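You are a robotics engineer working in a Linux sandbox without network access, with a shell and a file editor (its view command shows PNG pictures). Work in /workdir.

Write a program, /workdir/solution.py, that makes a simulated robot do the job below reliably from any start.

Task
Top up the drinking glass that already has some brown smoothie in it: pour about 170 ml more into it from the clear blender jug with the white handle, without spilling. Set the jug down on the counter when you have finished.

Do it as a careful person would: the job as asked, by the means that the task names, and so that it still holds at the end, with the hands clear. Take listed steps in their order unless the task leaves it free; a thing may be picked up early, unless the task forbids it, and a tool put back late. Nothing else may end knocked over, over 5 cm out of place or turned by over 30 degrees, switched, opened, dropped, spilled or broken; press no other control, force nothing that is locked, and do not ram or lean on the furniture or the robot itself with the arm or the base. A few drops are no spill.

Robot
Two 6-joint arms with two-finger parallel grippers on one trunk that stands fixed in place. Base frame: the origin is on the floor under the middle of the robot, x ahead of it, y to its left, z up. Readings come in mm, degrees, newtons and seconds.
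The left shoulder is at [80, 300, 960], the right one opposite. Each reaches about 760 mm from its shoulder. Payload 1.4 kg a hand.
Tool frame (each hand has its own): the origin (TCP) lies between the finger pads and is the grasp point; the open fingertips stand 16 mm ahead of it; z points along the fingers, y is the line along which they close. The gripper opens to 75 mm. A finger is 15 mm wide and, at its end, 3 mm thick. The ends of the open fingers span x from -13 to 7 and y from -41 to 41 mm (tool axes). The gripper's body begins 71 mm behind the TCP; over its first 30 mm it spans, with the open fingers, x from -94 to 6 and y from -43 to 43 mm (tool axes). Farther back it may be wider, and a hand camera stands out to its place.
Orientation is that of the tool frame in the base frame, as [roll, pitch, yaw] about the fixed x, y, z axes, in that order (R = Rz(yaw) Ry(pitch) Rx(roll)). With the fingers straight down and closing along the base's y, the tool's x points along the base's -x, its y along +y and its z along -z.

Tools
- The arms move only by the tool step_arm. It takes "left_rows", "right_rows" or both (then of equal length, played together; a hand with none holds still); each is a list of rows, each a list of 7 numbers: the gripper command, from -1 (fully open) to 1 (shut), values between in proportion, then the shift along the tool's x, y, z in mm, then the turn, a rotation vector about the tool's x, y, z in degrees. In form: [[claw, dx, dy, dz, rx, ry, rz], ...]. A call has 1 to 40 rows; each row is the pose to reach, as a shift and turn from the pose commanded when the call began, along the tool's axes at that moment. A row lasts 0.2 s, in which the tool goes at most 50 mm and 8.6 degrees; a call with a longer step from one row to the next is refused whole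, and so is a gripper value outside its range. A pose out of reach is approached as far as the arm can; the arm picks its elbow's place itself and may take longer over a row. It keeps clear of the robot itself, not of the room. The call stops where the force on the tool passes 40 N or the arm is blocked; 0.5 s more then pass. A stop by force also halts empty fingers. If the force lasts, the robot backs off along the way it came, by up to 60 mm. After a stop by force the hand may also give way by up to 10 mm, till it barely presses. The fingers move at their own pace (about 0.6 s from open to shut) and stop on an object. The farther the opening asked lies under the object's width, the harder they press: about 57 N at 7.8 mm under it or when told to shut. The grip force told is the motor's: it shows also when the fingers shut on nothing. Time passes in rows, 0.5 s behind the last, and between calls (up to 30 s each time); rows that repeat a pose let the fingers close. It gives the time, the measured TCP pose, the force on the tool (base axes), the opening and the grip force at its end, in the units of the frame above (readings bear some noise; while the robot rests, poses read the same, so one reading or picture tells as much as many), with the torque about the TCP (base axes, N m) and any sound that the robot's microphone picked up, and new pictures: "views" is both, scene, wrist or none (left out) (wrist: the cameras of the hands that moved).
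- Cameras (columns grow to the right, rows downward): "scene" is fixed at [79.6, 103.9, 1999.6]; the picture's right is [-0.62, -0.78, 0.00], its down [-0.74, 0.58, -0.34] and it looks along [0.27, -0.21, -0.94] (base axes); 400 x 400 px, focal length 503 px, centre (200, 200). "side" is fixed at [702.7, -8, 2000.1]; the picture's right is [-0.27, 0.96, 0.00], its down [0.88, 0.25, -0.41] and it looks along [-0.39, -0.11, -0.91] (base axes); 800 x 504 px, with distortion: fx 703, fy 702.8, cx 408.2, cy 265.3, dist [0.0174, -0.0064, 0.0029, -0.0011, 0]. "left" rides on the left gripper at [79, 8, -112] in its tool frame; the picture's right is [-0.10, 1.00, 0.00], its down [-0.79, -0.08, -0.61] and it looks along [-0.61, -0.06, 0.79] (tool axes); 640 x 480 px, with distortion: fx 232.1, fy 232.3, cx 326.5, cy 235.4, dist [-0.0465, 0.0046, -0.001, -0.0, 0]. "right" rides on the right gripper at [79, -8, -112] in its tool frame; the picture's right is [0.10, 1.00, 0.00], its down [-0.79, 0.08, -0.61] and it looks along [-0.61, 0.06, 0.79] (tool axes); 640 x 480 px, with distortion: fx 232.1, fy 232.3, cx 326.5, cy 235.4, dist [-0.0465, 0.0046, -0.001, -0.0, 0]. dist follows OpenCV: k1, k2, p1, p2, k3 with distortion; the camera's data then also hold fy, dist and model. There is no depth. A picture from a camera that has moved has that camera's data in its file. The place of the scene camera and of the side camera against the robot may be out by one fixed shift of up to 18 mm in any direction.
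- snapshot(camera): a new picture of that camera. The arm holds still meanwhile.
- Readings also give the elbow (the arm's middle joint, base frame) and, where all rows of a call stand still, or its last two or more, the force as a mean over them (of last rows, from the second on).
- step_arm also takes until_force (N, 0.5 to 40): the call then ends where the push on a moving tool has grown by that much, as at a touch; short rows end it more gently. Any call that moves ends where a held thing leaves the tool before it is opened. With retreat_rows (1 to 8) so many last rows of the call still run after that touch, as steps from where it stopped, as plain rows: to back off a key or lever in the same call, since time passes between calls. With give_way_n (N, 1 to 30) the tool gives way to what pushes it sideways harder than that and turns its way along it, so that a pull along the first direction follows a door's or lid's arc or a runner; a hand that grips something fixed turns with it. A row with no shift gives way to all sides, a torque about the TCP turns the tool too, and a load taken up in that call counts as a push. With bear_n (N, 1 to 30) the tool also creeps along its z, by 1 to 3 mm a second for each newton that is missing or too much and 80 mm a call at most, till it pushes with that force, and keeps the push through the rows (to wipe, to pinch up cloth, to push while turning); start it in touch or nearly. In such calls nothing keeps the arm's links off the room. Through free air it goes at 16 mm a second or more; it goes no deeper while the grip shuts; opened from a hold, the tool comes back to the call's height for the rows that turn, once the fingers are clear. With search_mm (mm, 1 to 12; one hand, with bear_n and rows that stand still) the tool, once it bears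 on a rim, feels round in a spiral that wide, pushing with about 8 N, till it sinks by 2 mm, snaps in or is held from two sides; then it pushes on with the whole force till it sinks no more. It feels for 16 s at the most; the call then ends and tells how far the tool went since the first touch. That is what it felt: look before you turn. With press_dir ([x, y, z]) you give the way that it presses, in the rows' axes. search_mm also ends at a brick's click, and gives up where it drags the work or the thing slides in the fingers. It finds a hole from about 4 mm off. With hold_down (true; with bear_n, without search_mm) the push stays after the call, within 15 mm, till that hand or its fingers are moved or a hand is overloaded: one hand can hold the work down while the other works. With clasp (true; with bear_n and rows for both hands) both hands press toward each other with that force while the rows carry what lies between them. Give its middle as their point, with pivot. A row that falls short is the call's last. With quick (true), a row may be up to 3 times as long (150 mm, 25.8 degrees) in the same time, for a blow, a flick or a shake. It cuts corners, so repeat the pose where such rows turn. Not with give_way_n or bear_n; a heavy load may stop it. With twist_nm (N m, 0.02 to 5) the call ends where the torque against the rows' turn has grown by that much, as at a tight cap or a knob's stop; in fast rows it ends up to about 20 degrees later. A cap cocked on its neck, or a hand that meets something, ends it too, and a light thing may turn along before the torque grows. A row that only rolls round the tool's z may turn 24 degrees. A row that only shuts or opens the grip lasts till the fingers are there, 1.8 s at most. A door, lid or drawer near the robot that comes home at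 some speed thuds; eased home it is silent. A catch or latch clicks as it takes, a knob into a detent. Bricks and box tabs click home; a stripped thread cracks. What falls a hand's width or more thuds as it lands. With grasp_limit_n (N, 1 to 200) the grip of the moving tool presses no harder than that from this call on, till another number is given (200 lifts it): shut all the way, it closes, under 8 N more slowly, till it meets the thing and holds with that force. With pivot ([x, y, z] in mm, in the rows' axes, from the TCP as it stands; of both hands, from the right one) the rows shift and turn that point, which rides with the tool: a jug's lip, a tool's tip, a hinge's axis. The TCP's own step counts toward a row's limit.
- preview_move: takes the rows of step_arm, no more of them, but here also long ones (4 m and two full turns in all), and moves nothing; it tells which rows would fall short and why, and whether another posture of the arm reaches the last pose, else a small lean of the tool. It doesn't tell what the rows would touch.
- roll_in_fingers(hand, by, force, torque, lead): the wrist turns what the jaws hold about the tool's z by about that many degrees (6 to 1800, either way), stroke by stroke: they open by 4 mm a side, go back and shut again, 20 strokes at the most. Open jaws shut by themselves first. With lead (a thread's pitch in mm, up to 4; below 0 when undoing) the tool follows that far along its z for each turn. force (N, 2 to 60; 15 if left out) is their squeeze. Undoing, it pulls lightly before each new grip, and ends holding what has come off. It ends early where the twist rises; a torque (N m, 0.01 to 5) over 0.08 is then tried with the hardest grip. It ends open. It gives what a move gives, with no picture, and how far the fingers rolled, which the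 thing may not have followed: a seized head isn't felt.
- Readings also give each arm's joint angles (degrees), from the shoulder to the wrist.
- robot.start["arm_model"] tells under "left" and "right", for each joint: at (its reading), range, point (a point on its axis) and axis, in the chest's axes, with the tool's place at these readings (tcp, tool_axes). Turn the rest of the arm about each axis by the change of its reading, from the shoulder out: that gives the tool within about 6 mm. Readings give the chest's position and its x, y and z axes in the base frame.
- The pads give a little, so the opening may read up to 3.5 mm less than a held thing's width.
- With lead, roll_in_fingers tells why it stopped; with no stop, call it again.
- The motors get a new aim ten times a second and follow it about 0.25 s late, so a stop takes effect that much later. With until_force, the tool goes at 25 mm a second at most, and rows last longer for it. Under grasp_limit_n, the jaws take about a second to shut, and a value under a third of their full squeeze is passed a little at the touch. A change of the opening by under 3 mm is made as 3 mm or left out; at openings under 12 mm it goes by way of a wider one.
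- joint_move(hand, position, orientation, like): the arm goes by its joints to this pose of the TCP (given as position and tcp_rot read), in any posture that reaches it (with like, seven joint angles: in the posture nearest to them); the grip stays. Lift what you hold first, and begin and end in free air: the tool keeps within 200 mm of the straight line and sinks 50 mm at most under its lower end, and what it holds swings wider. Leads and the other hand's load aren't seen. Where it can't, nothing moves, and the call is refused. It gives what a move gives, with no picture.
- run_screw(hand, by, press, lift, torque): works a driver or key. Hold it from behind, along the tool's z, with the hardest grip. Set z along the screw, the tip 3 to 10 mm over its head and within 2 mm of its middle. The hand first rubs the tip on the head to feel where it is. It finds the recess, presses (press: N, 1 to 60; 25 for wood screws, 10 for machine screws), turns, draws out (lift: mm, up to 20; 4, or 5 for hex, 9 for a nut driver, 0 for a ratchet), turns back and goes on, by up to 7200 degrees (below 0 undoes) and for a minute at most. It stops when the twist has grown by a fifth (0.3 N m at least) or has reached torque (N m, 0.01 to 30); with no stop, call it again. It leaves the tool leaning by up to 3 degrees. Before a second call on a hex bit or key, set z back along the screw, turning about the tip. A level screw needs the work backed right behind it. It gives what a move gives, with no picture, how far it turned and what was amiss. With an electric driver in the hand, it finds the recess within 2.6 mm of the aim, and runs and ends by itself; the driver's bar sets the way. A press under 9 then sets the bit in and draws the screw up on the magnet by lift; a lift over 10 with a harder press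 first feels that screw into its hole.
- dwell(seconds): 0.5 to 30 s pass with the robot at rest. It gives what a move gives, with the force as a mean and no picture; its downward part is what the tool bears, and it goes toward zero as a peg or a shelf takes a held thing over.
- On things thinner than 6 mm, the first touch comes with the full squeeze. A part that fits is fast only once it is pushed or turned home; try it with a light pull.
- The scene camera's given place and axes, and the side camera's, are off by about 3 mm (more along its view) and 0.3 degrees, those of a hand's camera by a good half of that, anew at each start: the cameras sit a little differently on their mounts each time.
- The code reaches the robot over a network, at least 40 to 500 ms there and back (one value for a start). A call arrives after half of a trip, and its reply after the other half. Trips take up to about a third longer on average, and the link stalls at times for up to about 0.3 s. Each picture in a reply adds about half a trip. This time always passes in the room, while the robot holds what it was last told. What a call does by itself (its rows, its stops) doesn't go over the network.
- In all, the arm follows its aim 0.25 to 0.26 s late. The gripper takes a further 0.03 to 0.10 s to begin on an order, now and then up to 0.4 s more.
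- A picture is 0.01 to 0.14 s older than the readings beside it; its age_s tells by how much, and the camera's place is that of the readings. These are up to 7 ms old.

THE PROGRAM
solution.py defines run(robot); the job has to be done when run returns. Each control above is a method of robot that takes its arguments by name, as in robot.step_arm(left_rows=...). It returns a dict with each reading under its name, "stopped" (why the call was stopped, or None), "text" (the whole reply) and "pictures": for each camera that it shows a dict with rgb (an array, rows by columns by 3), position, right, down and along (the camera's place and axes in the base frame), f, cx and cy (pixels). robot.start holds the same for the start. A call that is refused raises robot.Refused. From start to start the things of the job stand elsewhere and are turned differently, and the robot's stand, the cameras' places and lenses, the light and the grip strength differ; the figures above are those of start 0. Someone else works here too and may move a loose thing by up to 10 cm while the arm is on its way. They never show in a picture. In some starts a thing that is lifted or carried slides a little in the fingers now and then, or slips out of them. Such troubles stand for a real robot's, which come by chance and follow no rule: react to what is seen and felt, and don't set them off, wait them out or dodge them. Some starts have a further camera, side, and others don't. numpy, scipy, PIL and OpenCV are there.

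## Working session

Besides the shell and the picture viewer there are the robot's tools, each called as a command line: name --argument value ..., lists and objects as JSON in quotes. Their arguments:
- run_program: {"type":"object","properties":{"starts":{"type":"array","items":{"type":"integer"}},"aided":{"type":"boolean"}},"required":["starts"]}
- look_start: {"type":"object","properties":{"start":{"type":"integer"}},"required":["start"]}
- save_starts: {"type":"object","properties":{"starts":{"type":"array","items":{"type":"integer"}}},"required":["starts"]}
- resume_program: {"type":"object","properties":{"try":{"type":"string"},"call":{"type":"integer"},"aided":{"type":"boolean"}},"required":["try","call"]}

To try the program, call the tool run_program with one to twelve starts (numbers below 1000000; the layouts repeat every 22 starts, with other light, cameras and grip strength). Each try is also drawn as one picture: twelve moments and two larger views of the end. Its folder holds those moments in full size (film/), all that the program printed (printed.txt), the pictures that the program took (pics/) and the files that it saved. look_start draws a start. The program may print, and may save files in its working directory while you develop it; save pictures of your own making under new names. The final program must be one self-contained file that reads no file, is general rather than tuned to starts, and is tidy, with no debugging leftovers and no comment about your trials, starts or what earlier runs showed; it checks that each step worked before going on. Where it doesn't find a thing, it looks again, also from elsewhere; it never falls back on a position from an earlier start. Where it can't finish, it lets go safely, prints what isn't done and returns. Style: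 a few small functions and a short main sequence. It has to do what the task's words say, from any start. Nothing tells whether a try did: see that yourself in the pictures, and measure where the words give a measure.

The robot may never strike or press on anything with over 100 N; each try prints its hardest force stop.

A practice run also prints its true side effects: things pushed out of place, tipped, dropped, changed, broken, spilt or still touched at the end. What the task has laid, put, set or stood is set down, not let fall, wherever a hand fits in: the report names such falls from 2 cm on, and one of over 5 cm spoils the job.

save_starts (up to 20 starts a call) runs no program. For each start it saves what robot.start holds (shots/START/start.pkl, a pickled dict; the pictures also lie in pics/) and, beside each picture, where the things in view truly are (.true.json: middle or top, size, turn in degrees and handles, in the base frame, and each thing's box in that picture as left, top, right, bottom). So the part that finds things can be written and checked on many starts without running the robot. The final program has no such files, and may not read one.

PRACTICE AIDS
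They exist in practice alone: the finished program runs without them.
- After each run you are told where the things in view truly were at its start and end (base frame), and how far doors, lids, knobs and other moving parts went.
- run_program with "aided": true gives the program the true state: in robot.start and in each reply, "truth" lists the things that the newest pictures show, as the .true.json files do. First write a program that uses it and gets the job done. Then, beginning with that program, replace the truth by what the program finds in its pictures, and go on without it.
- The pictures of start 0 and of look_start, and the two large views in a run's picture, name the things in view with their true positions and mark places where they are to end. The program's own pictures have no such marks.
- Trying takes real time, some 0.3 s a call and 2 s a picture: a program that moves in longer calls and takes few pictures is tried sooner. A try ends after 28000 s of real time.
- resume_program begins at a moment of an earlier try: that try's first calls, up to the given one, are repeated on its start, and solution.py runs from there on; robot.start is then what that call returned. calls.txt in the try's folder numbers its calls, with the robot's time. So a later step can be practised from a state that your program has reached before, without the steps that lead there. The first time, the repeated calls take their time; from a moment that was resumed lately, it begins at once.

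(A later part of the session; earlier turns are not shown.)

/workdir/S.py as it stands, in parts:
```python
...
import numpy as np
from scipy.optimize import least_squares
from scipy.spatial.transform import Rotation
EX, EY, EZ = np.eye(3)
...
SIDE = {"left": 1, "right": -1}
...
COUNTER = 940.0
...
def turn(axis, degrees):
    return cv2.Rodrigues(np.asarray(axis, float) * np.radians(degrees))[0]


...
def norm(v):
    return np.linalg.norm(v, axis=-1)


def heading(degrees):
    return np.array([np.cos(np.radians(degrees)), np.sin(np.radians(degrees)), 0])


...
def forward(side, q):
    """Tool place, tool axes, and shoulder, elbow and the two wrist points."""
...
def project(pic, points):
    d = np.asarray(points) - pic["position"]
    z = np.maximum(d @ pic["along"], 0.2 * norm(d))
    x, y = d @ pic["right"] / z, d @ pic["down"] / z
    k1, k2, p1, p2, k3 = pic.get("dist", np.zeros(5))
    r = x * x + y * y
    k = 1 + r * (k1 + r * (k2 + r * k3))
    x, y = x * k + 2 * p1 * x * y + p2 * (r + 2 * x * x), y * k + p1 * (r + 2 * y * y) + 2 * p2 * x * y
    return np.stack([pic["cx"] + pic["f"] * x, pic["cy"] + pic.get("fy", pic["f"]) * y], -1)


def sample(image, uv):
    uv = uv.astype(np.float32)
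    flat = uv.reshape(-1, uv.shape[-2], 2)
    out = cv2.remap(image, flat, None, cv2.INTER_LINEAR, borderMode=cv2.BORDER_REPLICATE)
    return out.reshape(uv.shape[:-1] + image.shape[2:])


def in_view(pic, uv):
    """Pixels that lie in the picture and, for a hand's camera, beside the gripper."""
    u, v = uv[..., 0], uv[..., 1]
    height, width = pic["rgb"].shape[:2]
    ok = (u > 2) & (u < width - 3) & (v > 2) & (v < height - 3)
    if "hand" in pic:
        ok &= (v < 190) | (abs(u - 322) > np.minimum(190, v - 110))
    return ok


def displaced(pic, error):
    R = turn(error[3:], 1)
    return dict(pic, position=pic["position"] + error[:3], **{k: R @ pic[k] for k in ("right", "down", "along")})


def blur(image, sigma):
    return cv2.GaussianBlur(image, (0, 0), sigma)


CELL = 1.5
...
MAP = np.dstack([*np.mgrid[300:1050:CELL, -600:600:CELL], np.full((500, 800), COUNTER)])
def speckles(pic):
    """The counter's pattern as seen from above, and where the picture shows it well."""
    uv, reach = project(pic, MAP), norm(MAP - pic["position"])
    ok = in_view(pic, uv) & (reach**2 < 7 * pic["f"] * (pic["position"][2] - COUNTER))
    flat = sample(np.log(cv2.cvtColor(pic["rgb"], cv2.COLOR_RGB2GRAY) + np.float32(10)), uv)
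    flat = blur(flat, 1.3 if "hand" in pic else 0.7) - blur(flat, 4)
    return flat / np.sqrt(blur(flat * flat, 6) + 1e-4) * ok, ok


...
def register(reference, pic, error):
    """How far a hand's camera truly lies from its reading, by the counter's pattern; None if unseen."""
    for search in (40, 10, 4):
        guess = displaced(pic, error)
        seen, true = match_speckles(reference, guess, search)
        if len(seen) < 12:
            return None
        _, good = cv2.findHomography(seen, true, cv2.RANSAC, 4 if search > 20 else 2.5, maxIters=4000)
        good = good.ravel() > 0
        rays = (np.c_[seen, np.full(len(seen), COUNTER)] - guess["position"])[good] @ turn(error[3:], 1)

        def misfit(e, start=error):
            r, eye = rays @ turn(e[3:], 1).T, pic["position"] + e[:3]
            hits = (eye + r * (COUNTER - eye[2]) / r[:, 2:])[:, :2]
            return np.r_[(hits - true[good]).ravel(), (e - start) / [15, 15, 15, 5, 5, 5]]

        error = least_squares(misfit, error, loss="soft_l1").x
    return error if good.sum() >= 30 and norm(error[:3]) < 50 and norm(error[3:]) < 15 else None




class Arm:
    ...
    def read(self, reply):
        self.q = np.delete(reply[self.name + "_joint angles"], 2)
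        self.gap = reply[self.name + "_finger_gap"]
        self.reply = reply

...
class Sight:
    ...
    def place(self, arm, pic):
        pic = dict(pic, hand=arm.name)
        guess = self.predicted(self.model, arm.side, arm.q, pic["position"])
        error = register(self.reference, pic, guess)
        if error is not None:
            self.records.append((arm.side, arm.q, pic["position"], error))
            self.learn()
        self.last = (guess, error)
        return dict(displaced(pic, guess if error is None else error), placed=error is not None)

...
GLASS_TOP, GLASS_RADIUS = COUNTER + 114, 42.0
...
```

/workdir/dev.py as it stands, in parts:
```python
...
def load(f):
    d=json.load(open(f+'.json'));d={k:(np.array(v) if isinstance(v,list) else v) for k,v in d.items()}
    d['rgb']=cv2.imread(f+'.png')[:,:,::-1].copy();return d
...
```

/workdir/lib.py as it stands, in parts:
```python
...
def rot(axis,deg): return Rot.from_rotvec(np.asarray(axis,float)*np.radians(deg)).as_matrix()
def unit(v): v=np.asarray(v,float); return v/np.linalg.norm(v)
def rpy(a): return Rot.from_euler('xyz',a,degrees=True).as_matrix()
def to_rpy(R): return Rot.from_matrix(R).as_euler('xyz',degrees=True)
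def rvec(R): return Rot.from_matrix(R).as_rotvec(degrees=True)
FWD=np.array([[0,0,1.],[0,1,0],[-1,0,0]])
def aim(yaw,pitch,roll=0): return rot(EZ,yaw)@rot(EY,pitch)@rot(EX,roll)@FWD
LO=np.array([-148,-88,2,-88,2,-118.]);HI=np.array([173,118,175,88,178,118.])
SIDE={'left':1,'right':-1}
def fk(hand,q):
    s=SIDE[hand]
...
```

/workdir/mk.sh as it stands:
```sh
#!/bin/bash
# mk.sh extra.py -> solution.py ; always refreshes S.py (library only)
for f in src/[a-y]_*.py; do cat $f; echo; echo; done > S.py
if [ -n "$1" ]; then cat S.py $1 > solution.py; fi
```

View /workdir/v/a.png

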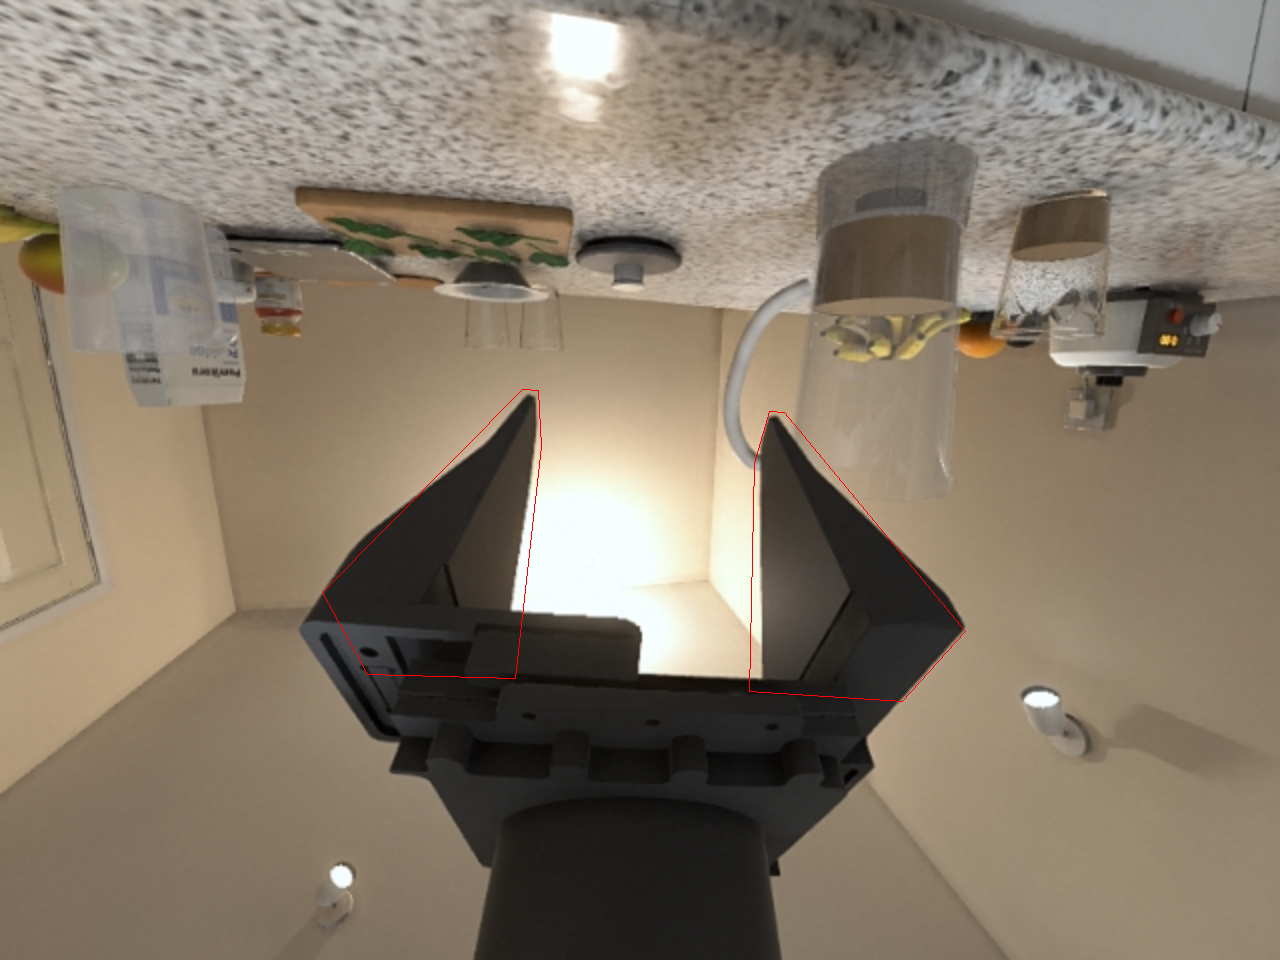

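```bash
cd /workdir; python3 - <<'E'
import re
s=open('src/b_cam.py').read()
a=s.index('def in_view');b=s.index('def displaced')
s=s[:a]+'''def in_view(pic, uv):
    """Pixels that lie in the picture and, for a hand's camera, beside the gripper."""
    u, v = uv[..., 0], uv[..., 1]
    height, width = pic["rgb"].shape[:2]
    ok = (u > 2) & (u < width - 3) & (v > 2) & (v < height - 3)
    return ok & (sample(pic["gripper"], uv) == 0) if "gripper" in pic else ok


def gripper_mask(pic, p, R, gap):
    mask = np.zeros(pic["rgb"].shape[:2], np.uint8)
    mask[296:, 140:510] = 255
    finger = np.array([(8, -1, 17), (-13, -1, 17), (8, 4, 17), (8, -1, -71), (8, 24, -62), (-60, -1, -40)])
    for sign in (1, -1):
        corners = p + (finger + [0, gap / 2, 0]) * [1, sign, 1] @ R.T
        cv2.fillConvexPoly(mask, cv2.convexHull(project(pic, corners).astype(np.int32)), 255)
    return cv2.dilate(mask, np.ones((7, 7), np.uint8))


'''+s[b:]
s=s.replace('''    uv = uv.astype(np.float32)
    flat = uv.reshape(-1, uv.shape[-2], 2)
''','''    flat = uv.astype(np.float32).reshape(-1, uv.shape[-2], 2)
''').replace('1.3 if "hand" in pic','1.3 if "gripper" in pic')
s=s.replace('''        good = good.ravel() > 0
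''','''        if good is None:
            return None
        good = good.ravel() > 0
''')
open('src/b_cam.py','w').write(s)
s=open('src/c_arm.py').read()
s=s.replace('''pic = dict(pic, hand=arm.name)''','''pic = dict(pic, gripper=gripper_mask(pic, *forward(arm.side, arm.q)[:2], arm.gap))''')
open('src/c_arm.py','w').write(s)
s=open('src/a_base.py').read()
s=s.replace('''def heading(''','''def unit(v):
    return v / norm(v)[..., None]


def bearing(v):
    return np.degrees(np.arctan2(v[1], v[0]))


def heading(''').replace('from scipy.optimize','from scipy.interpolate import CubicSpline\nfrom scipy.optimize')
open('src/a_base.py','w').write(s)
E
cat > src/c2_see.py <<'E'
E
rm src/c2_see.py
cat > src/e_see.py <<'E'
HANDLE_KNOTS = np.array([(-67, 230), (-82, 233), (-97, 229), (-109, 217), (-115, 200), (-117.5, 180), (-116, 160),
                         (-111, 140), (-104, 122), (-93, 106), (-79, 95), (-60, 85)], float)
HANDLE_CURVE = CubicSpline(np.arange(12), np.insert(HANDLE_KNOTS, 1, 0, axis=1))
HANDLE, HANDLE_WAY = HANDLE_CURVE(np.arange(0.5, 10.6, 0.5)), unit(HANDLE_CURVE(np.arange(0.5, 10.6, 0.5), 1))
JUG_SHAPE = (42.0, 49.5, 0.033)
GLASS_SHAPE = (6.0, 29.0, 0.1)


def radius(shape, z):
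    """Inner radius of a vessel; shape is its floor's height, the radius there and the wall's slope."""
    return shape[1] + shape[2] * (z - shape[0])


def ring(angles, r, z):
    """Points on a level circle, and its way there."""
    c, s = np.cos(angles), np.sin(angles)
    return np.stack(np.broadcast_arrays(r * c, r * s, z, -s, c, 0), -1)


def column_outline(eye, shape, level):
    """Outline of the smoothie in an upright vessel: sides, floor, and the surface's near and far edge."""
    facing = np.arctan2(eye[1], eye[0])
    half = np.arccos(min(radius(shape, level) / np.hypot(*eye[:2]), 0.7))
    z, fan = np.tile(np.linspace(shape[0] + 4, level - 4, 6), 2), np.linspace(-0.8, 0.8, 9)
    sides = ring(facing + np.repeat([half, -half], 6), radius(shape, z), z)
    sides[:, 3:] = EZ
    return np.vstack([sides, ring(facing + fan * half, shape[1], shape[0]),
                      ring(facing + fan * half, radius(shape, level), level),
                      ring(facing + np.pi + fan * (np.pi - half), radius(shape, level), level)])


def handle_outline(eye):
    out = unit(np.cross(HANDLE_WAY, HANDLE - eye))
    out = out * np.hypot(6.5 * norm(out[:, ::2]), 9.5 * out[:, 1])[:, None]
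    return np.vstack([np.c_[HANDLE + out, HANDLE_WAY], np.c_[HANDLE - out, HANDLE_WAY]])


def jug_outline(eye, level):
    return np.vstack([handle_outline(eye), column_outline(eye, JUG_SHAPE, level)])


def glass_outline(eye, level):
    rim = ring(np.arange(14) * np.pi / 7 + np.arctan2(eye[1], eye[0]), GLASS_RADIUS - 1, GLASS_TOP - COUNTER - 1)
    return np.vstack([column_outline(eye, GLASS_SHAPE, level), rim])


def colours(pic):
    """Brightness and redness, on a log scale."""
    if "colours" not in pic:
        image = blur(np.log(pic["rgb"] + np.float32(8)), 0.7)
        pic["colours"] = np.dstack([image.mean(2), 1.5 * (image[..., 0] - image[..., 2])])
    return pic["colours"]


def draw(pic, outline, p, R, level):
    """Pixels of an outline, and its way there."""
    lines = outline((pic["position"] - p) @ R, level)
    uv = project(pic, p + lines[:, :3] @ R.T)
    return uv, project(pic, p + (lines[:, :3] + lines[:, 3:]) @ R.T) - uv


def edges(pic, uv, way, reach):
    """Edge strength at steps of half a pixel across an outline, out to reach pixels."""
    across, steps = unit(way)[:, ::-1] * [1, -1], np.arange(-reach - 1, reach + 1.1, 0.5)
    along = np.linspace(-4.5, 4.5, 7)[:, None, None] * way[:, None, None]
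    band = sample(colours(pic), uv[:, None, None] + along + steps[:, None] * across[:, None, None]).mean(1)
    strength = norm(band[:, 4:] - band[:, :-4]) * in_view(pic, uv)[:, None]
    return strength, steps[2:-2], across


def fit(pics, outline, p, R, level, spread, reaches=(10, 6, 3, 2)):
    """Lay an outline on the pictures' edges; spread bounds the change of place, turn and level."""
    def state(x):
        return p + x[:3], turn(x[3:6], 1) @ R, level + x[6]

    x = np.zeros(7)
    for reach in reaches:
        found = []
        for pic in pics:
            uv, way = draw(pic, outline, *state(x))
            pixels = max(2, round(reach * pic["f"] / norm(pic["position"] - p - 100 * EZ)))
            strength, steps, across = edges(pic, uv, way, pixels)
            best = (strength * np.exp(-(steps / pixels) ** 2)).argmax(1)
            weight = np.minimum(strength[np.arange(len(uv)), best] / 0.1, 1)
            found.append((pic, uv + steps[best, None] * across, across * weight[:, None] / max(1, pixels / 4)))

        def misfit(x):
            gaps = [((draw(pic, outline, *state(x))[0] - at) * pull).sum(1) for pic, at, pull in found]
            return np.concatenate(gaps) / 0.6

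        for _ in range(3):
            gaps = misfit(x)
            J = np.array([misfit(x + d) - gaps for d in 0.1 * np.eye(7)]) / 0.1
            W = J / (1 + gaps**2) / 2
            x = x - np.linalg.solve(W @ J.T + np.diag(np.power(spread, -2.0)), W @ gaps + x / np.square(spread))
    return state(x)


def brownness(pic):
    """How much darker and redder than the counter each pixel is, from 0 to 1."""
    near = MAP[100:330:5, 150:650:5]
    uv = project(pic, near)
    good = in_view(pic, uv) & (norm(near - pic["position"]) < 3.2 * (pic["position"][2] - COUNTER))
    light, red = np.moveaxis(colours(pic) - np.median(sample(blur(colours(pic), 2), uv)[good], 0), -1, 0)
    return np.clip(red / 0.3, 0, 1) * np.clip((-light - 0.1) / 0.4, 0, 1)


def column_map(pics, shape, level):
    """For places on the counter, how well a brown column there fits all the pictures."""
    places, total, count = MAP[50:350:4, 100:700:4], 0, 0.3
    r, middle = radius(shape, level), places + EZ * (shape[0] + level) / 2
    for pic in pics:
        brown = blur(brownness(pic), 1)
        view = unit(middle - pic["position"])
        right = unit(np.cross(view, EZ))
        up = np.cross(right, view)
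        up = up * ((level - shape[0]) / 2 * up[..., 2:] + r * abs(view[..., 2:]))

        def mean(spots):
            return np.mean([sample(brown, project(pic, middle + a * r * right + b * up)) for a, b in spots], 0)

        inside = mean([(a, b) for a in (-0.75, -0.3, 0.3, 0.75) for b in (-0.5, 0, 0.5)])
        outside = mean([(1.35, 0), (-1.35, 0), (1.3, -0.6), (-1.3, -0.6), (0.5, -1.5), (-0.5, -1.5)])
        seen = in_view(pic, project(pic, middle))
        total, count = total + seen * np.log(0.15 + inside * (1 - outside) ** 2), count + seen
    return places, np.exp((total + 0.3 * np.log(0.15)) / count) * (count > 2)


def handle_scores(pics, p):
    """For each way that the spout may point, how well the handle's outline meets edges."""
    yaws, scores = np.arange(0, 360, 3), np.zeros(120)
    for i, yaw in enumerate(yaws):
        for pic in pics:
            strength = edges(pic, *draw(pic, lambda eye, _: handle_outline(eye), p, turn(EZ, yaw), 0), 4)[0]
            strength = np.minimum(strength, 0.25)
            scores[i] += (strength[:, 6:-6].max(1) - strength.mean(1)).mean()
    return yaws, scores
E
./mk.sh; cat > devs.py <<'E'
from S import *
import pickle,time
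np.set_printoptions(precision=1,suppress=True,linewidth=200)
ST=[0,1,3,4,5,6,7,8,9,11,13,16]
def load12(s):
    r=pickle.load(open(f'runs/012_start{s}/rec.pkl','rb'))
    for k,p in r.items():
        if isinstance(p,dict) and 'hand' in p:
            side=SIDE[p['hand']];A=np.array([p['right'],p['down'],p['along']]).T
            B=np.array([[-0.1*side,1,0],[-0.79,-0.08*side,-0.61],[-0.61,-0.06*side,0.79]]).T
            R=A@np.linalg.inv(B);p['gripper']=gripper_mask(p,p['position']-R@[79,8*side,-112],R,75)
    return r
def overlay(pic,outline,p,R,level,zoom=3,size=130,up=110):
    uv,_=draw(pic,outline,p,R,level);c=project(pic,p+up*R[:,2]);h=size*pic['f']/norm(pic['position']-p-up*EZ)
    k=180/h;M=np.array([[k,0,180-k*c[0]],[0,k,180-k*c[1]]])
    im=cv2.warpAffine(pic['rgb'][...,::-1],M,(360,360),flags=cv2.INTER_CUBIC)
    for q in uv@M[:,:2].T+M[:,2]: cv2.circle(im,tuple(np.round(q*8).astype(int).clip(-9999,9999).tolist()),8,(0,0,255),-1,cv2.LINE_AA,3)
    return im
def sheet(rows,f='v/a.png'):
    n=max(len(r) for r in rows)
    cv2.imwrite(f,np.vstack([np.hstack(r+[0*r[0]]*(n-len(r))) for r in rows]))
E
cat > p4.py <<'E'
from devs import *
for s in ST:
    r=load12(s);jug,g=r['truth'];sh=r['model'][18:]*[1,1,0]
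    pics=[r[k] for k in ('scene','left','right')];t=time.time()
    o=f'{s:2d}'
    for shape,lev,tr in ((JUG_SHAPE,105,jug),(GLASS_SHAPE,36,g)):
        P,m=column_map(pics,shape,lev)
        if tr is g: m[norm(P-pj)<100]=0
        i=np.unravel_index(m.argmax(),m.shape);p=P[i]
        if tr is jug: pj=p
        o+=f' {p[:2]-tr[:2]-sh[:2]} {m.max():.2f}/{m[norm(P-p)>70].max():.2f}'
    p,_,lv=fit(pics,lambda e,l:column_outline(e,JUG_SHAPE,l),pj,np.eye(3),105,[10,10,.01,.01,.01,.01,15])
    y,sc=handle_scores(pics,p);b=y[sc.argmax()];d=(y-b+180)%360-180
    o+=f' fit {p[:2]-jug[:2]-sh[:2]} {lv:.1f} yaw {(b-jug[2]+180)%360-180:.0f} {sc.max():.3f}/{sc[abs(d)>20].max():.3f} t={time.time()-t:.1f}'
    print(o)
E
python3 p4.py
```

```text
 0 [ 8.6 10.1] 0.65/0.61 [-5.1  9.4] 0.83/0.40 fit [ 6.7 11.7] 100.3 yaw -9 0.174/0.128 t=0.3
 1 [25.2  3.9] 0.66/0.46 [0.7 1.5] 0.71/0.46 fit [23.9  3.6] 104.7 yaw -19 0.153/0.149 t=0.3
 3 [  1.5 -11.9] 0.50/0.48 [-3.5 -0.6] 0.84/0.42 fit [ 0.5 -8.1] 101.9 yaw 8 0.167/0.131 t=0.3
 4 [ 3.5 19. ] 0.68/0.42 [-9.4  0.8] 0.72/0.43 fit [ 3.5 12.5] 105.4 yaw -3 0.121/0.107 t=0.3
 5 [26.8 18.2] 0.50/0.36 [16.2  1.8] 0.82/0.43 fit [29.2 16.2] 96.0 yaw 24 0.124/0.124 t=0.3
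 6 [12.1 15.5] 0.62/0.41 [-2.   4.5] 0.81/0.53 fit [10.4 17.7] 105.5 yaw 4 0.131/0.103 t=0.3
 7 [-5.  -6.1] 0.58/0.51 [ -8.5 -10. ] 0.82/0.41 fit [-4.9 -6.9] 105.5 yaw -1 0.216/0.108 t=0.3
 8 [29.   6.7] 0.76/0.42 [9.5 4.2] 0.82/0.43 fit [26.9  4.4] 99.3 yaw -25 0.199/0.157 t=0.3
 9 [32.9 -5.2] 0.42/0.40 [-10.9  12.5] 0.61/0.59 fit [32.1 -4.6] 104.5 yaw -13 0.153/0.129 t=0.3
11 [-2.4  2.9] 0.69/0.43 [-10.4   4. ] 0.85/0.46 fit [-9.5  5.2] 104.8 yaw 1 0.178/0.136 t=0.3
13 [-6.5  3.3] 0.53/0.51 [-21.    2.1] 0.77/0.53 fit [-9.8  6.8] 98.3 yaw -1 0.137/0.109 t=0.3
16 [-1.4 15.4] 0.67/0.40 [-9.4 -6.6] 0.58/0.49 fit [-2.5 14.3] 100.0 yaw 17 0.138/0.135 t=0.3
```

```bash
cd /workdir; cat > p4.py <<'E'
from devs import *
rows=[]
for s in ST:
    r=load12(s);jug,g=r['truth'];sh=r['model'][18:]*[1,1,0]
    pics=[r[k] for k in ('scene','left','right')];t=time.time()
    P,m=column_map(pics,JUG_SHAPE,105);pj=P[np.unravel_index(m.argmax(),m.shape)]
    P,m=column_map(pics,GLASS_SHAPE,36);m[norm(P-pj)<100]=0;pg=P[np.unravel_index(m.argmax(),m.shape)]
    p,_,lv=fit(pics,lambda e,l:column_outline(e,JUG_SHAPE,l),pj,np.eye(3),105,[10,10,.01,.01,.01,.01,15])
    pg,_,lg=fit(pics,glass_outline,pg,np.eye(3),36,[10,10,.01,.01,.01,.01,15])
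    y,sc=handle_scores(pics,p);b=y[sc.argmax()]
    p,R,lv=fit(pics,jug_outline,p,turn(EZ,b),lv,[10,10,.01,.01,.01,10,15])
    d=(p[:2]-jug[:2])-(pg[:2]-g[:2])
    print(s,jug,'shift',sh,'glass',pg[:2]-g[:2],round(lg,1),'jug-glass',turn(EZ,-jug[2])[:2,:2]@d,(bearing(R[:,0])-jug[2]+180)%360-180)
    if s in (1,5,8,9): rows.append([overlay(q,jug_outline,p,R,lv,size=170) for q in pics+[r['glass']]]+[overlay(r['glass'],glass_outline,pg,np.eye(3),lg,size=80,up=55)])
sheet(rows)
E
python3 p4.py
```

```text
0 [ 441.3 -106.8  111. ] shift [ 9.1  0.6 -0. ] glass [-1.6  9.1] 42.2 jug-glass [ -1.9 -17. ] -8.293001270038587
1 [ 430.5 -100.4 -155. ] shift [-2.7 -5.5 -0. ] glass [-4.3 -3.8] 42.3 jug-glass [-24.4   9.3] -19.409372116425715
3 [ 505.9 -274.6  124. ] shift [11.5 -7.4 -0. ] glass [ 1.4 -8.5] 41.4 jug-glass [-12.1  -5.9] 6.0863132261679596
4 [ 546.1 -196.3  -27. ] shift [ -0.6 -14.8  -0. ] glass [ -7.4 -11.8] 36.7 jug-glass [ 5.9 11.2] -3.8705438034525628
5 [ 634.4 -135.4 -102. ] shift [-16.2   3.2  -0. ] glass [-5.6  2.5] 41.1 jug-glass [-19.1  13.8] 23.454251549939443
6 [ 488.9 -110.  -112. ] shift [ 6.  -1.5 -0. ] glass [-1.   3.5] 41.8 jug-glass [-16.    7.2] 2.0618959098194978
7 [ 598.5 -140.9   55. ] shift [15.5 15.  -0. ] glass [11.3  6.7] 36.1 jug-glass [2.2 0.6] -0.8705592711215786
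8 [560.6 -86.5 115. ] shift [-10.5 -10.2   0. ] glass [-3.6 -8.5] 41.5 jug-glass [ -5.3 -16.7] -23.34580578911377
9 [ 472.2  -85.3 -173. ] shift [-10.1 -11.5  -0. ] glass [-17.4  -6.5] 34.2 jug-glass [-37.5  13.7] -12.451245420704822
11 [ 461.9 -260.9   -4. ] shift [ 5.4 -6.  -0. ] glass [-7.6 -4.1] 39.4 jug-glass [1.2 3.9] 0.30723225169754187
13 [ 586.5 -237.2  -11. ] shift [ 17.  -12.1  -0. ] glass [ -4.2 -12.1] 40.5 jug-glass [8.  9.4] -0.40848820402823094
16 [538.  -63.9  -2. ] shift [ 6.4  6.6 -0. ] glass [-1.7  6.2] 40.0 jug-glass [ 5.2 11.3] 14.164542226665333
```

View /workdir/v/a.png

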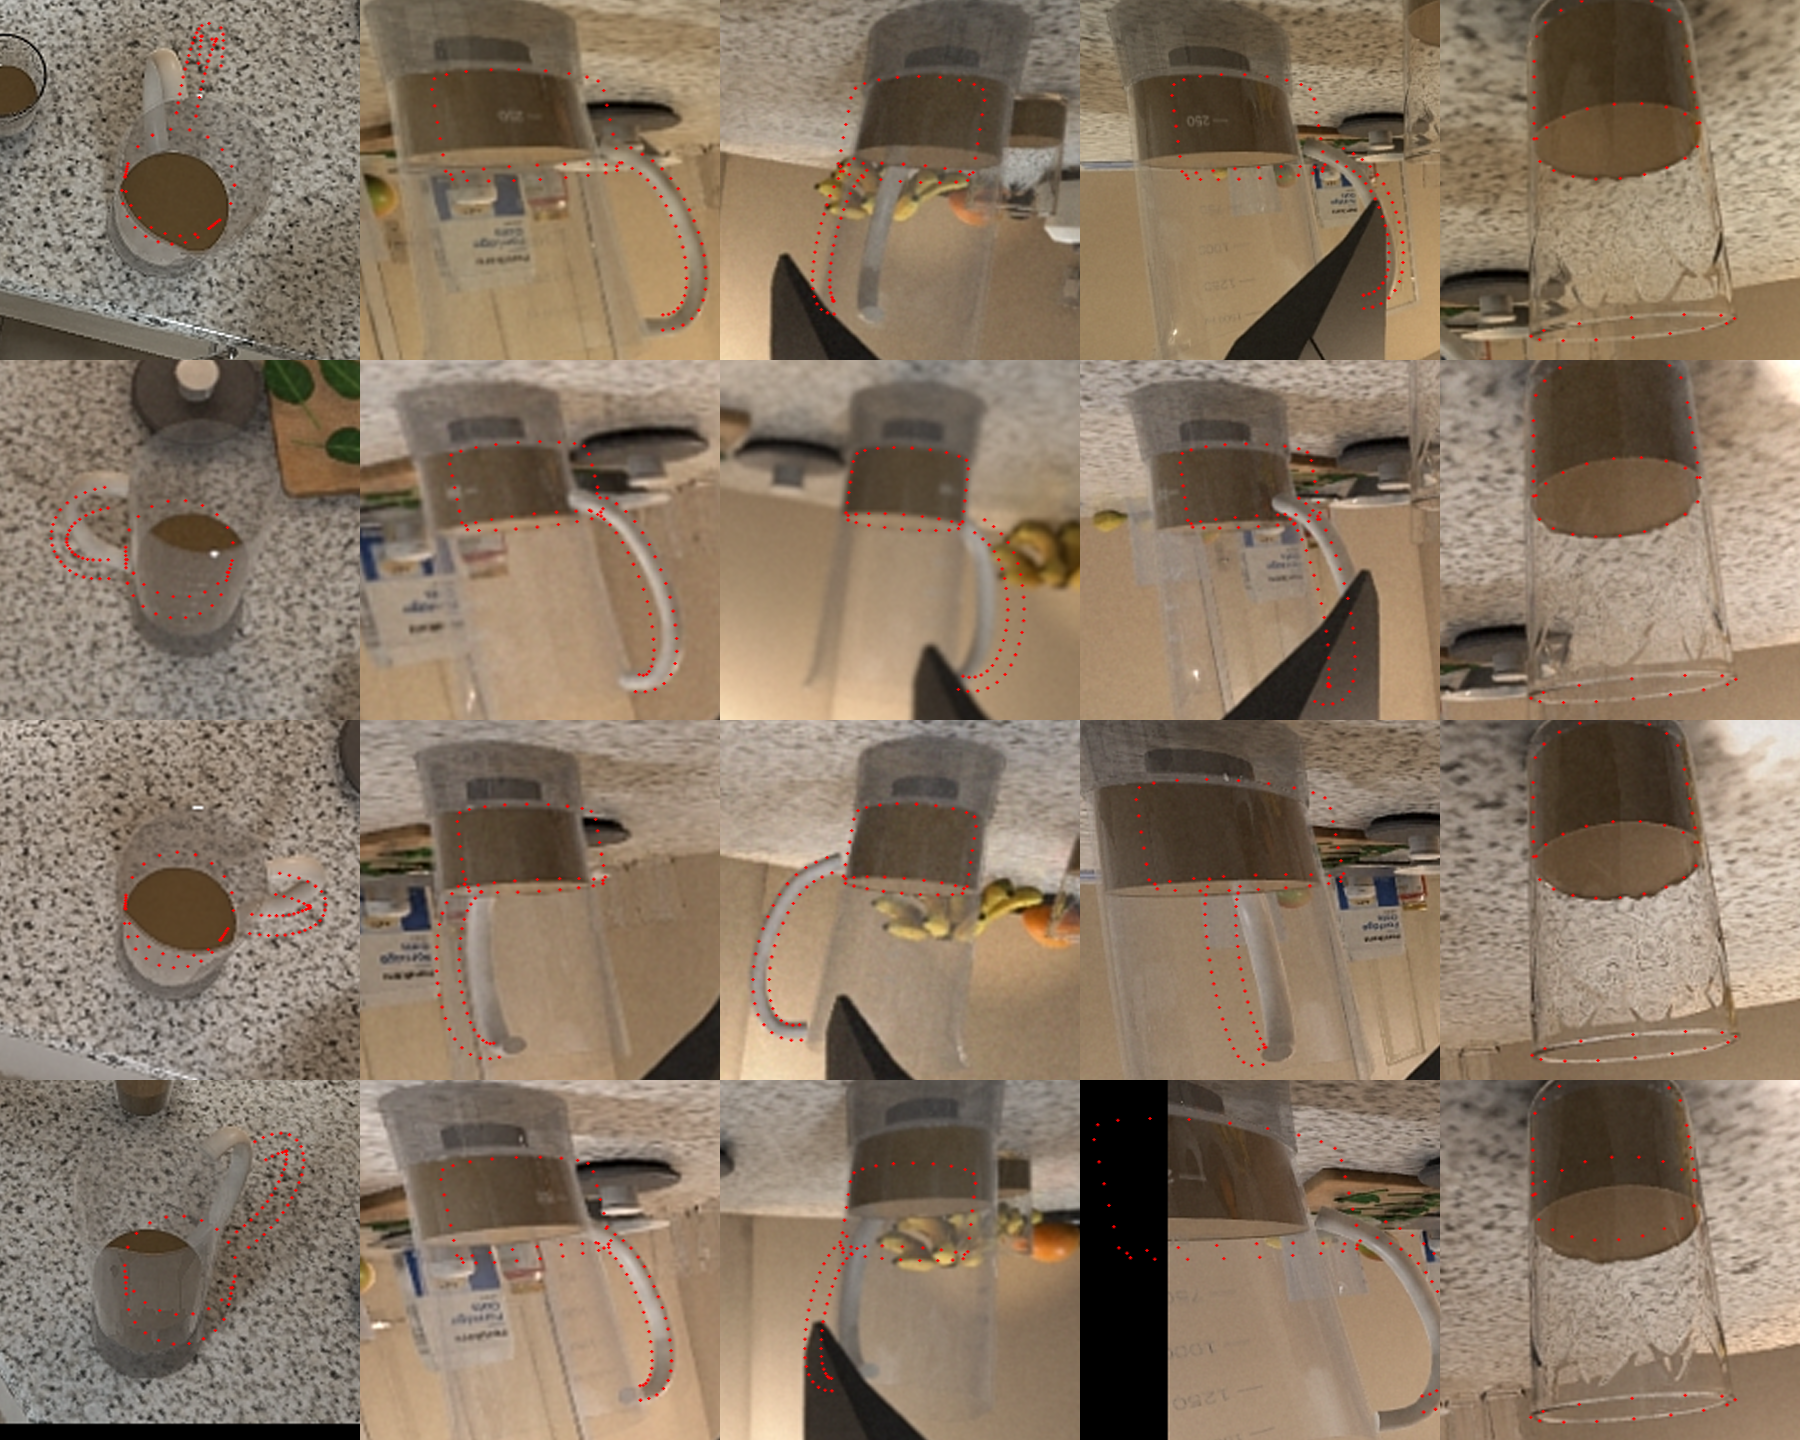

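```bash
cd /workdir; python3 - <<'E'
s=open('src/e_see.py').read()
a=s.index('def edges');b=s.index('def brownness')
s=s[:a]+'''def edges(pic, uv, way, reach):
    """Edge strength across an outline, at steps of half a pixel out to reach pixels; and the way across."""
    across, steps = unit(way)[:, ::-1] * [1, -1], np.arange(-2 * reach - 2, 2 * reach + 3) / 2
    along = np.linspace(-4.5, 4.5, 7)[:, None, None] * way[:, None, None]
    spots = uv[:, None, None] + along + steps[:, None] * across[:, None, None]
    band = sample(colours(pic), spots).mean(1)
    strength = np.tanh(norm(band[:, 4:] - band[:, :-4]) / 0.15)
    seen = in_view(pic, spots[:, 3, 2:-2])
    usual = (strength * seen).sum(1, keepdims=True) / (seen.sum(1, keepdims=True) + 1e-6)
    return (strength - usual) * seen, across


def fit(pics, outline, p, R, level, spread, reach=40):
    """Lay an outline on the pictures' edges. Spread: likely change of place, turn and level."""
    def state(x):
        return p + x[:3], turn(x[3:6], 1) @ R, level + x[6]

    random, x, spread = np.random.default_rng(0), np.zeros(7), np.array(spread) + 1e-4
    for scale in (1, 0.4, 0.15):
        tables, slopes = [], []
        for pic in pics:
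            uv, way = draw(pic, outline, *state(x))
            table, across = edges(pic, uv, way, reach)
            moved = np.array([draw(pic, outline, *state(x + d))[0] for d in 0.1 * np.eye(7)])
            tables.append(table)
            slopes.append(20 * ((moved - uv) * across).sum(2))
        table, slope = np.vstack(tables), np.hstack(slopes)
        step, cover = np.zeros(7), np.diag(spread * scale) ** 2
        for soft in (6 * scale, 4 * scale, 3 * scale, 2 * scale, 1 * scale, 0.1):
            tries = random.multivariate_normal(step, cover, 800)
            spots = np.dstack(np.broadcast_arrays(tries @ slope + 2 * reach, np.arange(len(table))))
            scores = sample(cv2.GaussianBlur(table, (25, 1), soft), spots).sum(1)
            best = tries[np.argsort((((x + tries) / spread) ** 2).sum(1) / 4 - scores)[:30]]
            step, cover = best.mean(0), 1.5 * np.cov(best.T) + 0.03 * cover
        x = x + step
    return (*state(x), scores.max() / max(20, table.any(1).sum()))


'''+s[b:]
a=s.index('def handle_scores')
s=s[:a]+'''def handle_scores(pics, p):
    """For each way that the spout may point, how well the handle's outline meets edges."""
    yaws, scores = np.arange(0, 360, 3), np.zeros(120)
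    for i, yaw in enumerate(yaws):
        for pic in pics:
            table = edges(pic, *draw(pic, lambda eye, _: handle_outline(eye), p, turn(EZ, yaw), 0), 8)[0]
            scores[i] += table[:, 14:19].max(1).mean()
    return yaws, scores
'''
open('src/e_see.py','w').write(s)
E
./mk.sh
cat > p4.py <<'E'
from devs import *
rows=[]
for s in ST:
    r=load12(s);jug,g=r['truth'];sh=r['model'][18:]*[1,1,0]
    pics=[r[k] for k in ('scene','left','right')];t=time.time()
    P,m=column_map(pics,JUG_SHAPE,105);pj=P[np.unravel_index(m.argmax(),m.shape)]
    P,m=column_map(pics,GLASS_SHAPE,36);m[norm(P-pj)<100]=0;pg=P[np.unravel_index(m.argmax(),m.shape)]
    p,_,lv,s1=fit(pics,lambda e,l:column_outline(e,JUG_SHAPE,l),pj,np.eye(3),105,[15,15,0,0,0,0,8])
    pg,_,lg,s2=fit(pics,glass_outline,pg,np.eye(3),40,[10,10,0,0,0,0,8])
    y,sc=handle_scores(pics,p);b=y[sc.argmax()];dy=(y-b+180)%360-180
    p,R,lv,s3=fit(pics,jug_outline,p,turn(EZ,b),lv,[5,5,0,0,0,4,4])
    d=(p[:2]-jug[:2])-(pg[:2]-g[:2])
    print(s,'shift',sh,'glass',pg[:2]-g[:2],round(lg,1),'jug-glass',turn(EZ,-jug[2])[:2,:2]@d,f'{lv:.1f} {(bearing(R[:,0])-jug[2]+180)%360-180:.1f} sc {s1:.2f} {s2:.2f} {s3:.2f} yaw {sc.max():.2f}/{sc[abs(dy)>20].max():.2f} t {time.time()-t:.1f}')
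    if s in (1,5,8,9): rows.append([overlay(q,jug_outline,p,R,lv,size=170) for q in pics+[r['glass']]]+[overlay(r['glass'],glass_outline,pg,np.eye(3),lg,size=80,up=55)])
sheet(rows)
E
python3 p4.py
```

```text
0 shift [ 9.1  0.6 -0. ] glass [-3.9  8.5] 42.6 jug-glass [-1.6 -5.4] 100.7 -1.0 sc 0.39 0.43 0.35 yaw 0.80/0.47 t 0.4
1 shift [-2.7 -5.5 -0. ] glass [-5.5 -2.6] 42.5 jug-glass [-2.2  0.7] 94.8 -0.7 sc 0.41 0.40 0.39 yaw 0.95/0.55 t 0.4
3 shift [11.5 -7.4 -0. ] glass [ 1.4 -8.8] 41.6 jug-glass [-2.5 -3. ] 95.3 -2.6 sc 0.39 0.44 0.40 yaw 0.91/0.48 t 0.4
4 shift [ -0.6 -14.8  -0. ] glass [ -6.3 -13.8] 40.6 jug-glass [-3.7  1.7] 108.1 -1.2 sc 0.34 0.43 0.32 yaw 0.77/0.50 t 0.4
5 shift [-16.2   3.2  -0. ] glass [-4.8  2.6] 41.0 jug-glass [-1.7 -3.3] 97.7 -0.0 sc 0.35 0.44 0.38 yaw 0.74/0.55 t 0.4
6 shift [ 6.  -1.5 -0. ] glass [0.3 3.1] 41.3 jug-glass [-2.  -4.7] 108.4 0.1 sc 0.38 0.41 0.36 yaw 0.77/0.56 t 0.4
7 shift [15.5 15.  -0. ] glass [12.   8.4] 39.2 jug-glass [0.7 0.7] 107.6 -0.5 sc 0.40 0.41 0.42 yaw 0.93/0.54 t 0.4
8 shift [-10.5 -10.2   0. ] glass [-6.3 -7.6] 42.7 jug-glass [-2.6 -3.7] 100.7 -1.6 sc 0.42 0.40 0.41 yaw 0.91/0.60 t 0.4
9 shift [-10.1 -11.5  -0. ] glass [-14.5  -9. ] 41.2 jug-glass [-12.9   3.6] 91.7 -4.8 sc 0.25 0.34 0.25 yaw 0.67/0.55 t 0.4
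11 shift [ 5.4 -6.  -0. ] glass [-7.5 -4.2] 41.2 jug-glass [1.  4.1] 104.8 0.3 sc 0.46 0.43 0.43 yaw 1.04/0.60 t 0.4
13 shift [ 17.  -12.1  -0. ] glass [ -7.  -12.7] 41.2 jug-glass [-1.3  2.1] 98.9 -1.3 sc 0.36 0.42 0.40 yaw 1.12/0.54 t 0.4
16 shift [ 6.4  6.6 -0. ] glass [-3.9  8.7] 41.6 jug-glass [ 0.8 -2.1] 100.7 -0.6 sc 0.39 0.40 0.42 yaw 1.09/0.57 t 0.4
```

View /workdir/v/a.png

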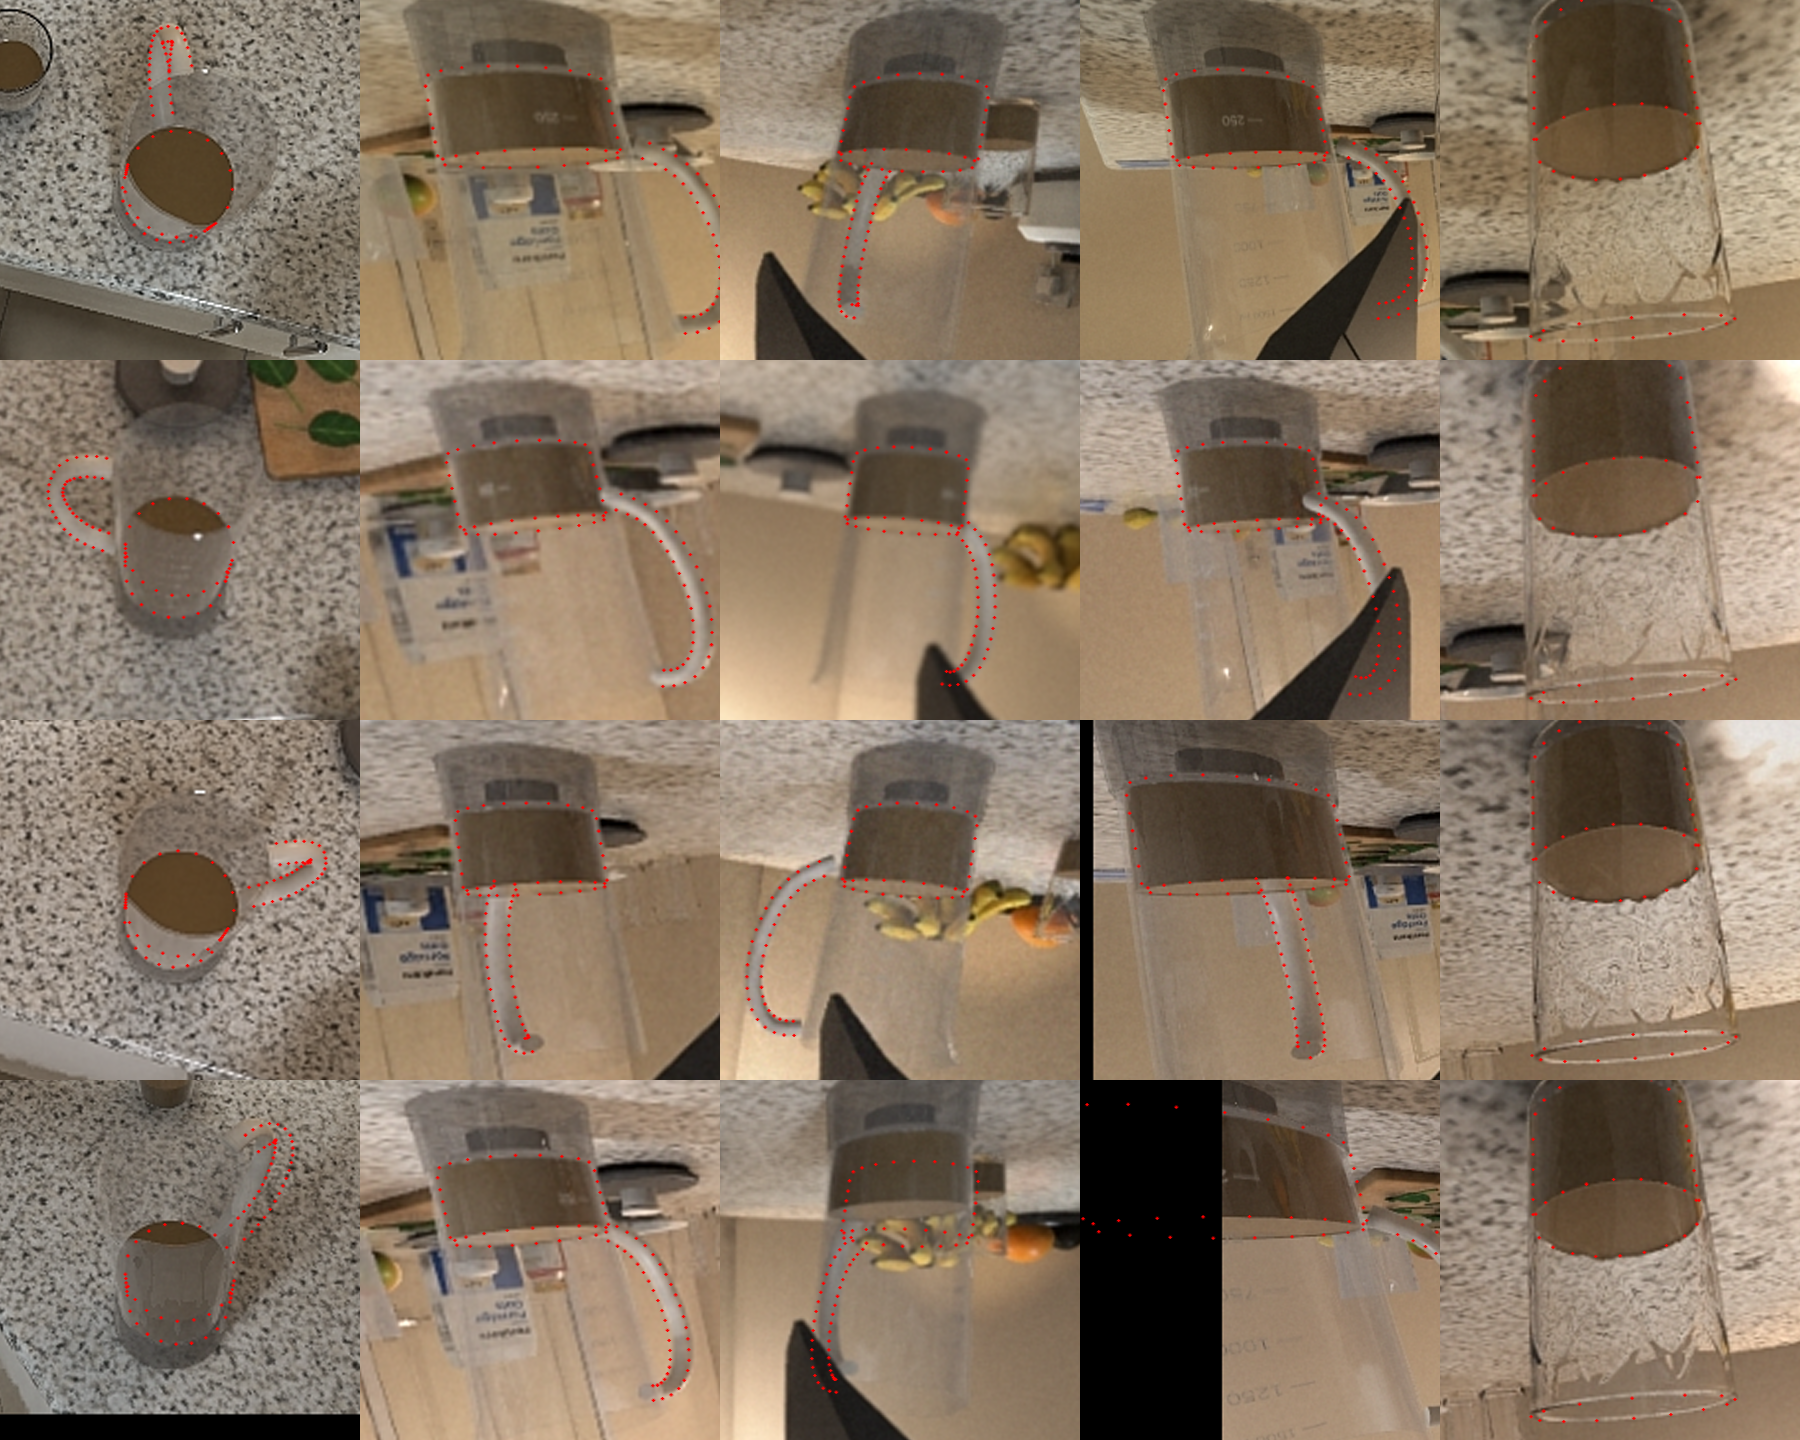

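```bash
cd /workdir; ls runs/011_start15/pics runs/009_start15/pics | grep png | tr '\n' ' '; cat runs/011_start15/log.txt | cut -c1-200 | head -30
```

```text
000_left.png 000_right.png 000_scene.png 000_side.png 005_right.png 006_scene.png 013_scene.png 000_left.png 000_right.png 000_scene.png 000_side.png 004_right.png 006_right.png 009_left.png 011_left.png 017_scene.png 019_scene.png 021_scene.png 023_scene.png 026_scene.png 028_scene.png 032_scene.png 033_right.png 035_left.png [-0.   0.9  0.3  2.   0.9 -4.2 -6.  -3.5 -1.4  1.6 -1.3  0.1 -0.8  0.5  2.8  1.   4.2 -1.1 13.4 -3.6 -2.5]
in t 24.7 e [0.1 3.2 1.6] [ 0.3 -0.5  0.9] q [  8.   3. 105.  -2. 103.   1.] q-qc [ 0.4 -1.   0.5 -0.  -0.9  0.2] lag 8 1.4 gap 47.1
   jug 94.0 0 [940.0, 1185.0] in tool [-17.4  -5.   10.6] [56.  90.   1.7]
grip t 26.9 e [ 1.2 12.2  2.5] [ 3.7 -0.8  1.7] q [  9.   4. 105.  -2. 102.   4.] q-qc [ 0.7 -0.8  0.3 -0.2 -2.2  3.3] lag 16 4.4 gap 18.3
   jug 94.0 0 [940.0, 1185.0] in tool [-17.7 -16.4  11. ] [61.  86.7  3.1]
lift t 30.8 e [ 0.2  2.1 -1.9] [ 2.2 -0.2  0.1] q [  8.   4.  92.  12. 103.   3.] q-qc [ 0.1  2.8  4.6 13.9  0.4 -4.4] lag 118 22.6 gap 16.8
   jug 89.0 19 [934.0, 1238.0] in tool [-11.2 -13.4  13.9] [80.4 66.9 19.4]
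settle t 32.2 e [ 1.1 -0.9 -2.7] [ 0.4  0.1 -0.4] q [  8.   4.  91.  12. 104.   2.] q-qc [-0.   3.   4.7 13.7  0.7 -4.3] lag 120 22.8 gap 16.8
   jug 88.0 20 [930.0, 1236.0] in tool [-10.6 -12.5  14.2] [80.2 65.5 19.5]
hold t 37.4 e [ 1.1  0.  -1.9] [ 0.5  0.  -0.3] q [  8.   4.  91.  12. 104.   2.] q-qc [ 0.1  3.   4.6 13.7  0.7 -4.3] lag 119 22.7 gap 16.8
   jug 88.0 20 [930.0, 1237.0] in tool [-10.8 -13.5  14.2] [80.9 65.5 20.7]
over t 40.3 e [-0.4 -0.9  6.9] [ 0.5 -0.8 -0.7] q [ 8.  6. 90. 10. 90. -5.] q-qc [ 0.2  2.3  3.9 12.3  1.7 -3.9] lag 103 19.0 gap 16.8
   jug 103.0 23 [927.0, 1240.0] in tool [ -9.8 -14.   10.3] [79.6 66.6 20.1]
55 t 48.5 e [-0.1 -4.2 -2.4] [-1.3  0.8 -0.4] q [ 30.  22.  49.  32. 123. -54.] q-qc [-0.2  2.7  3.7 11.6 -1.9  2.8] lag 91 16.7 gap 16.5
55 t 49.6 e [ 1.  -1.9  4.7] [-0.2 -1.  -0.5] q [ 30.  22.  49.  30. 124. -54.] q-qc [-0.2  2.7  3.6 10.3 -1.4  2.3] lag 86 15.6 gap 16.5
   jug 110.0 74 [1054.0, 1320.0] in tool [-9.5  2.2 19.1] [78.1 68.2 20.6]
(array([ 2.5,  7.5, -3. ,  3.7, -2. ,  0.6]), None)
56.0 true 56.0 t 51.3 e [-0.1 -1.6  6.8] [ 0.2 -1.3 -0.5] q [ 30.  22.  49.  30. 124. -54.] q-qc [-0.1  2.7  3.4 10.2 -1.3  2.7] lag 84 15.0 gap 16.5
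```

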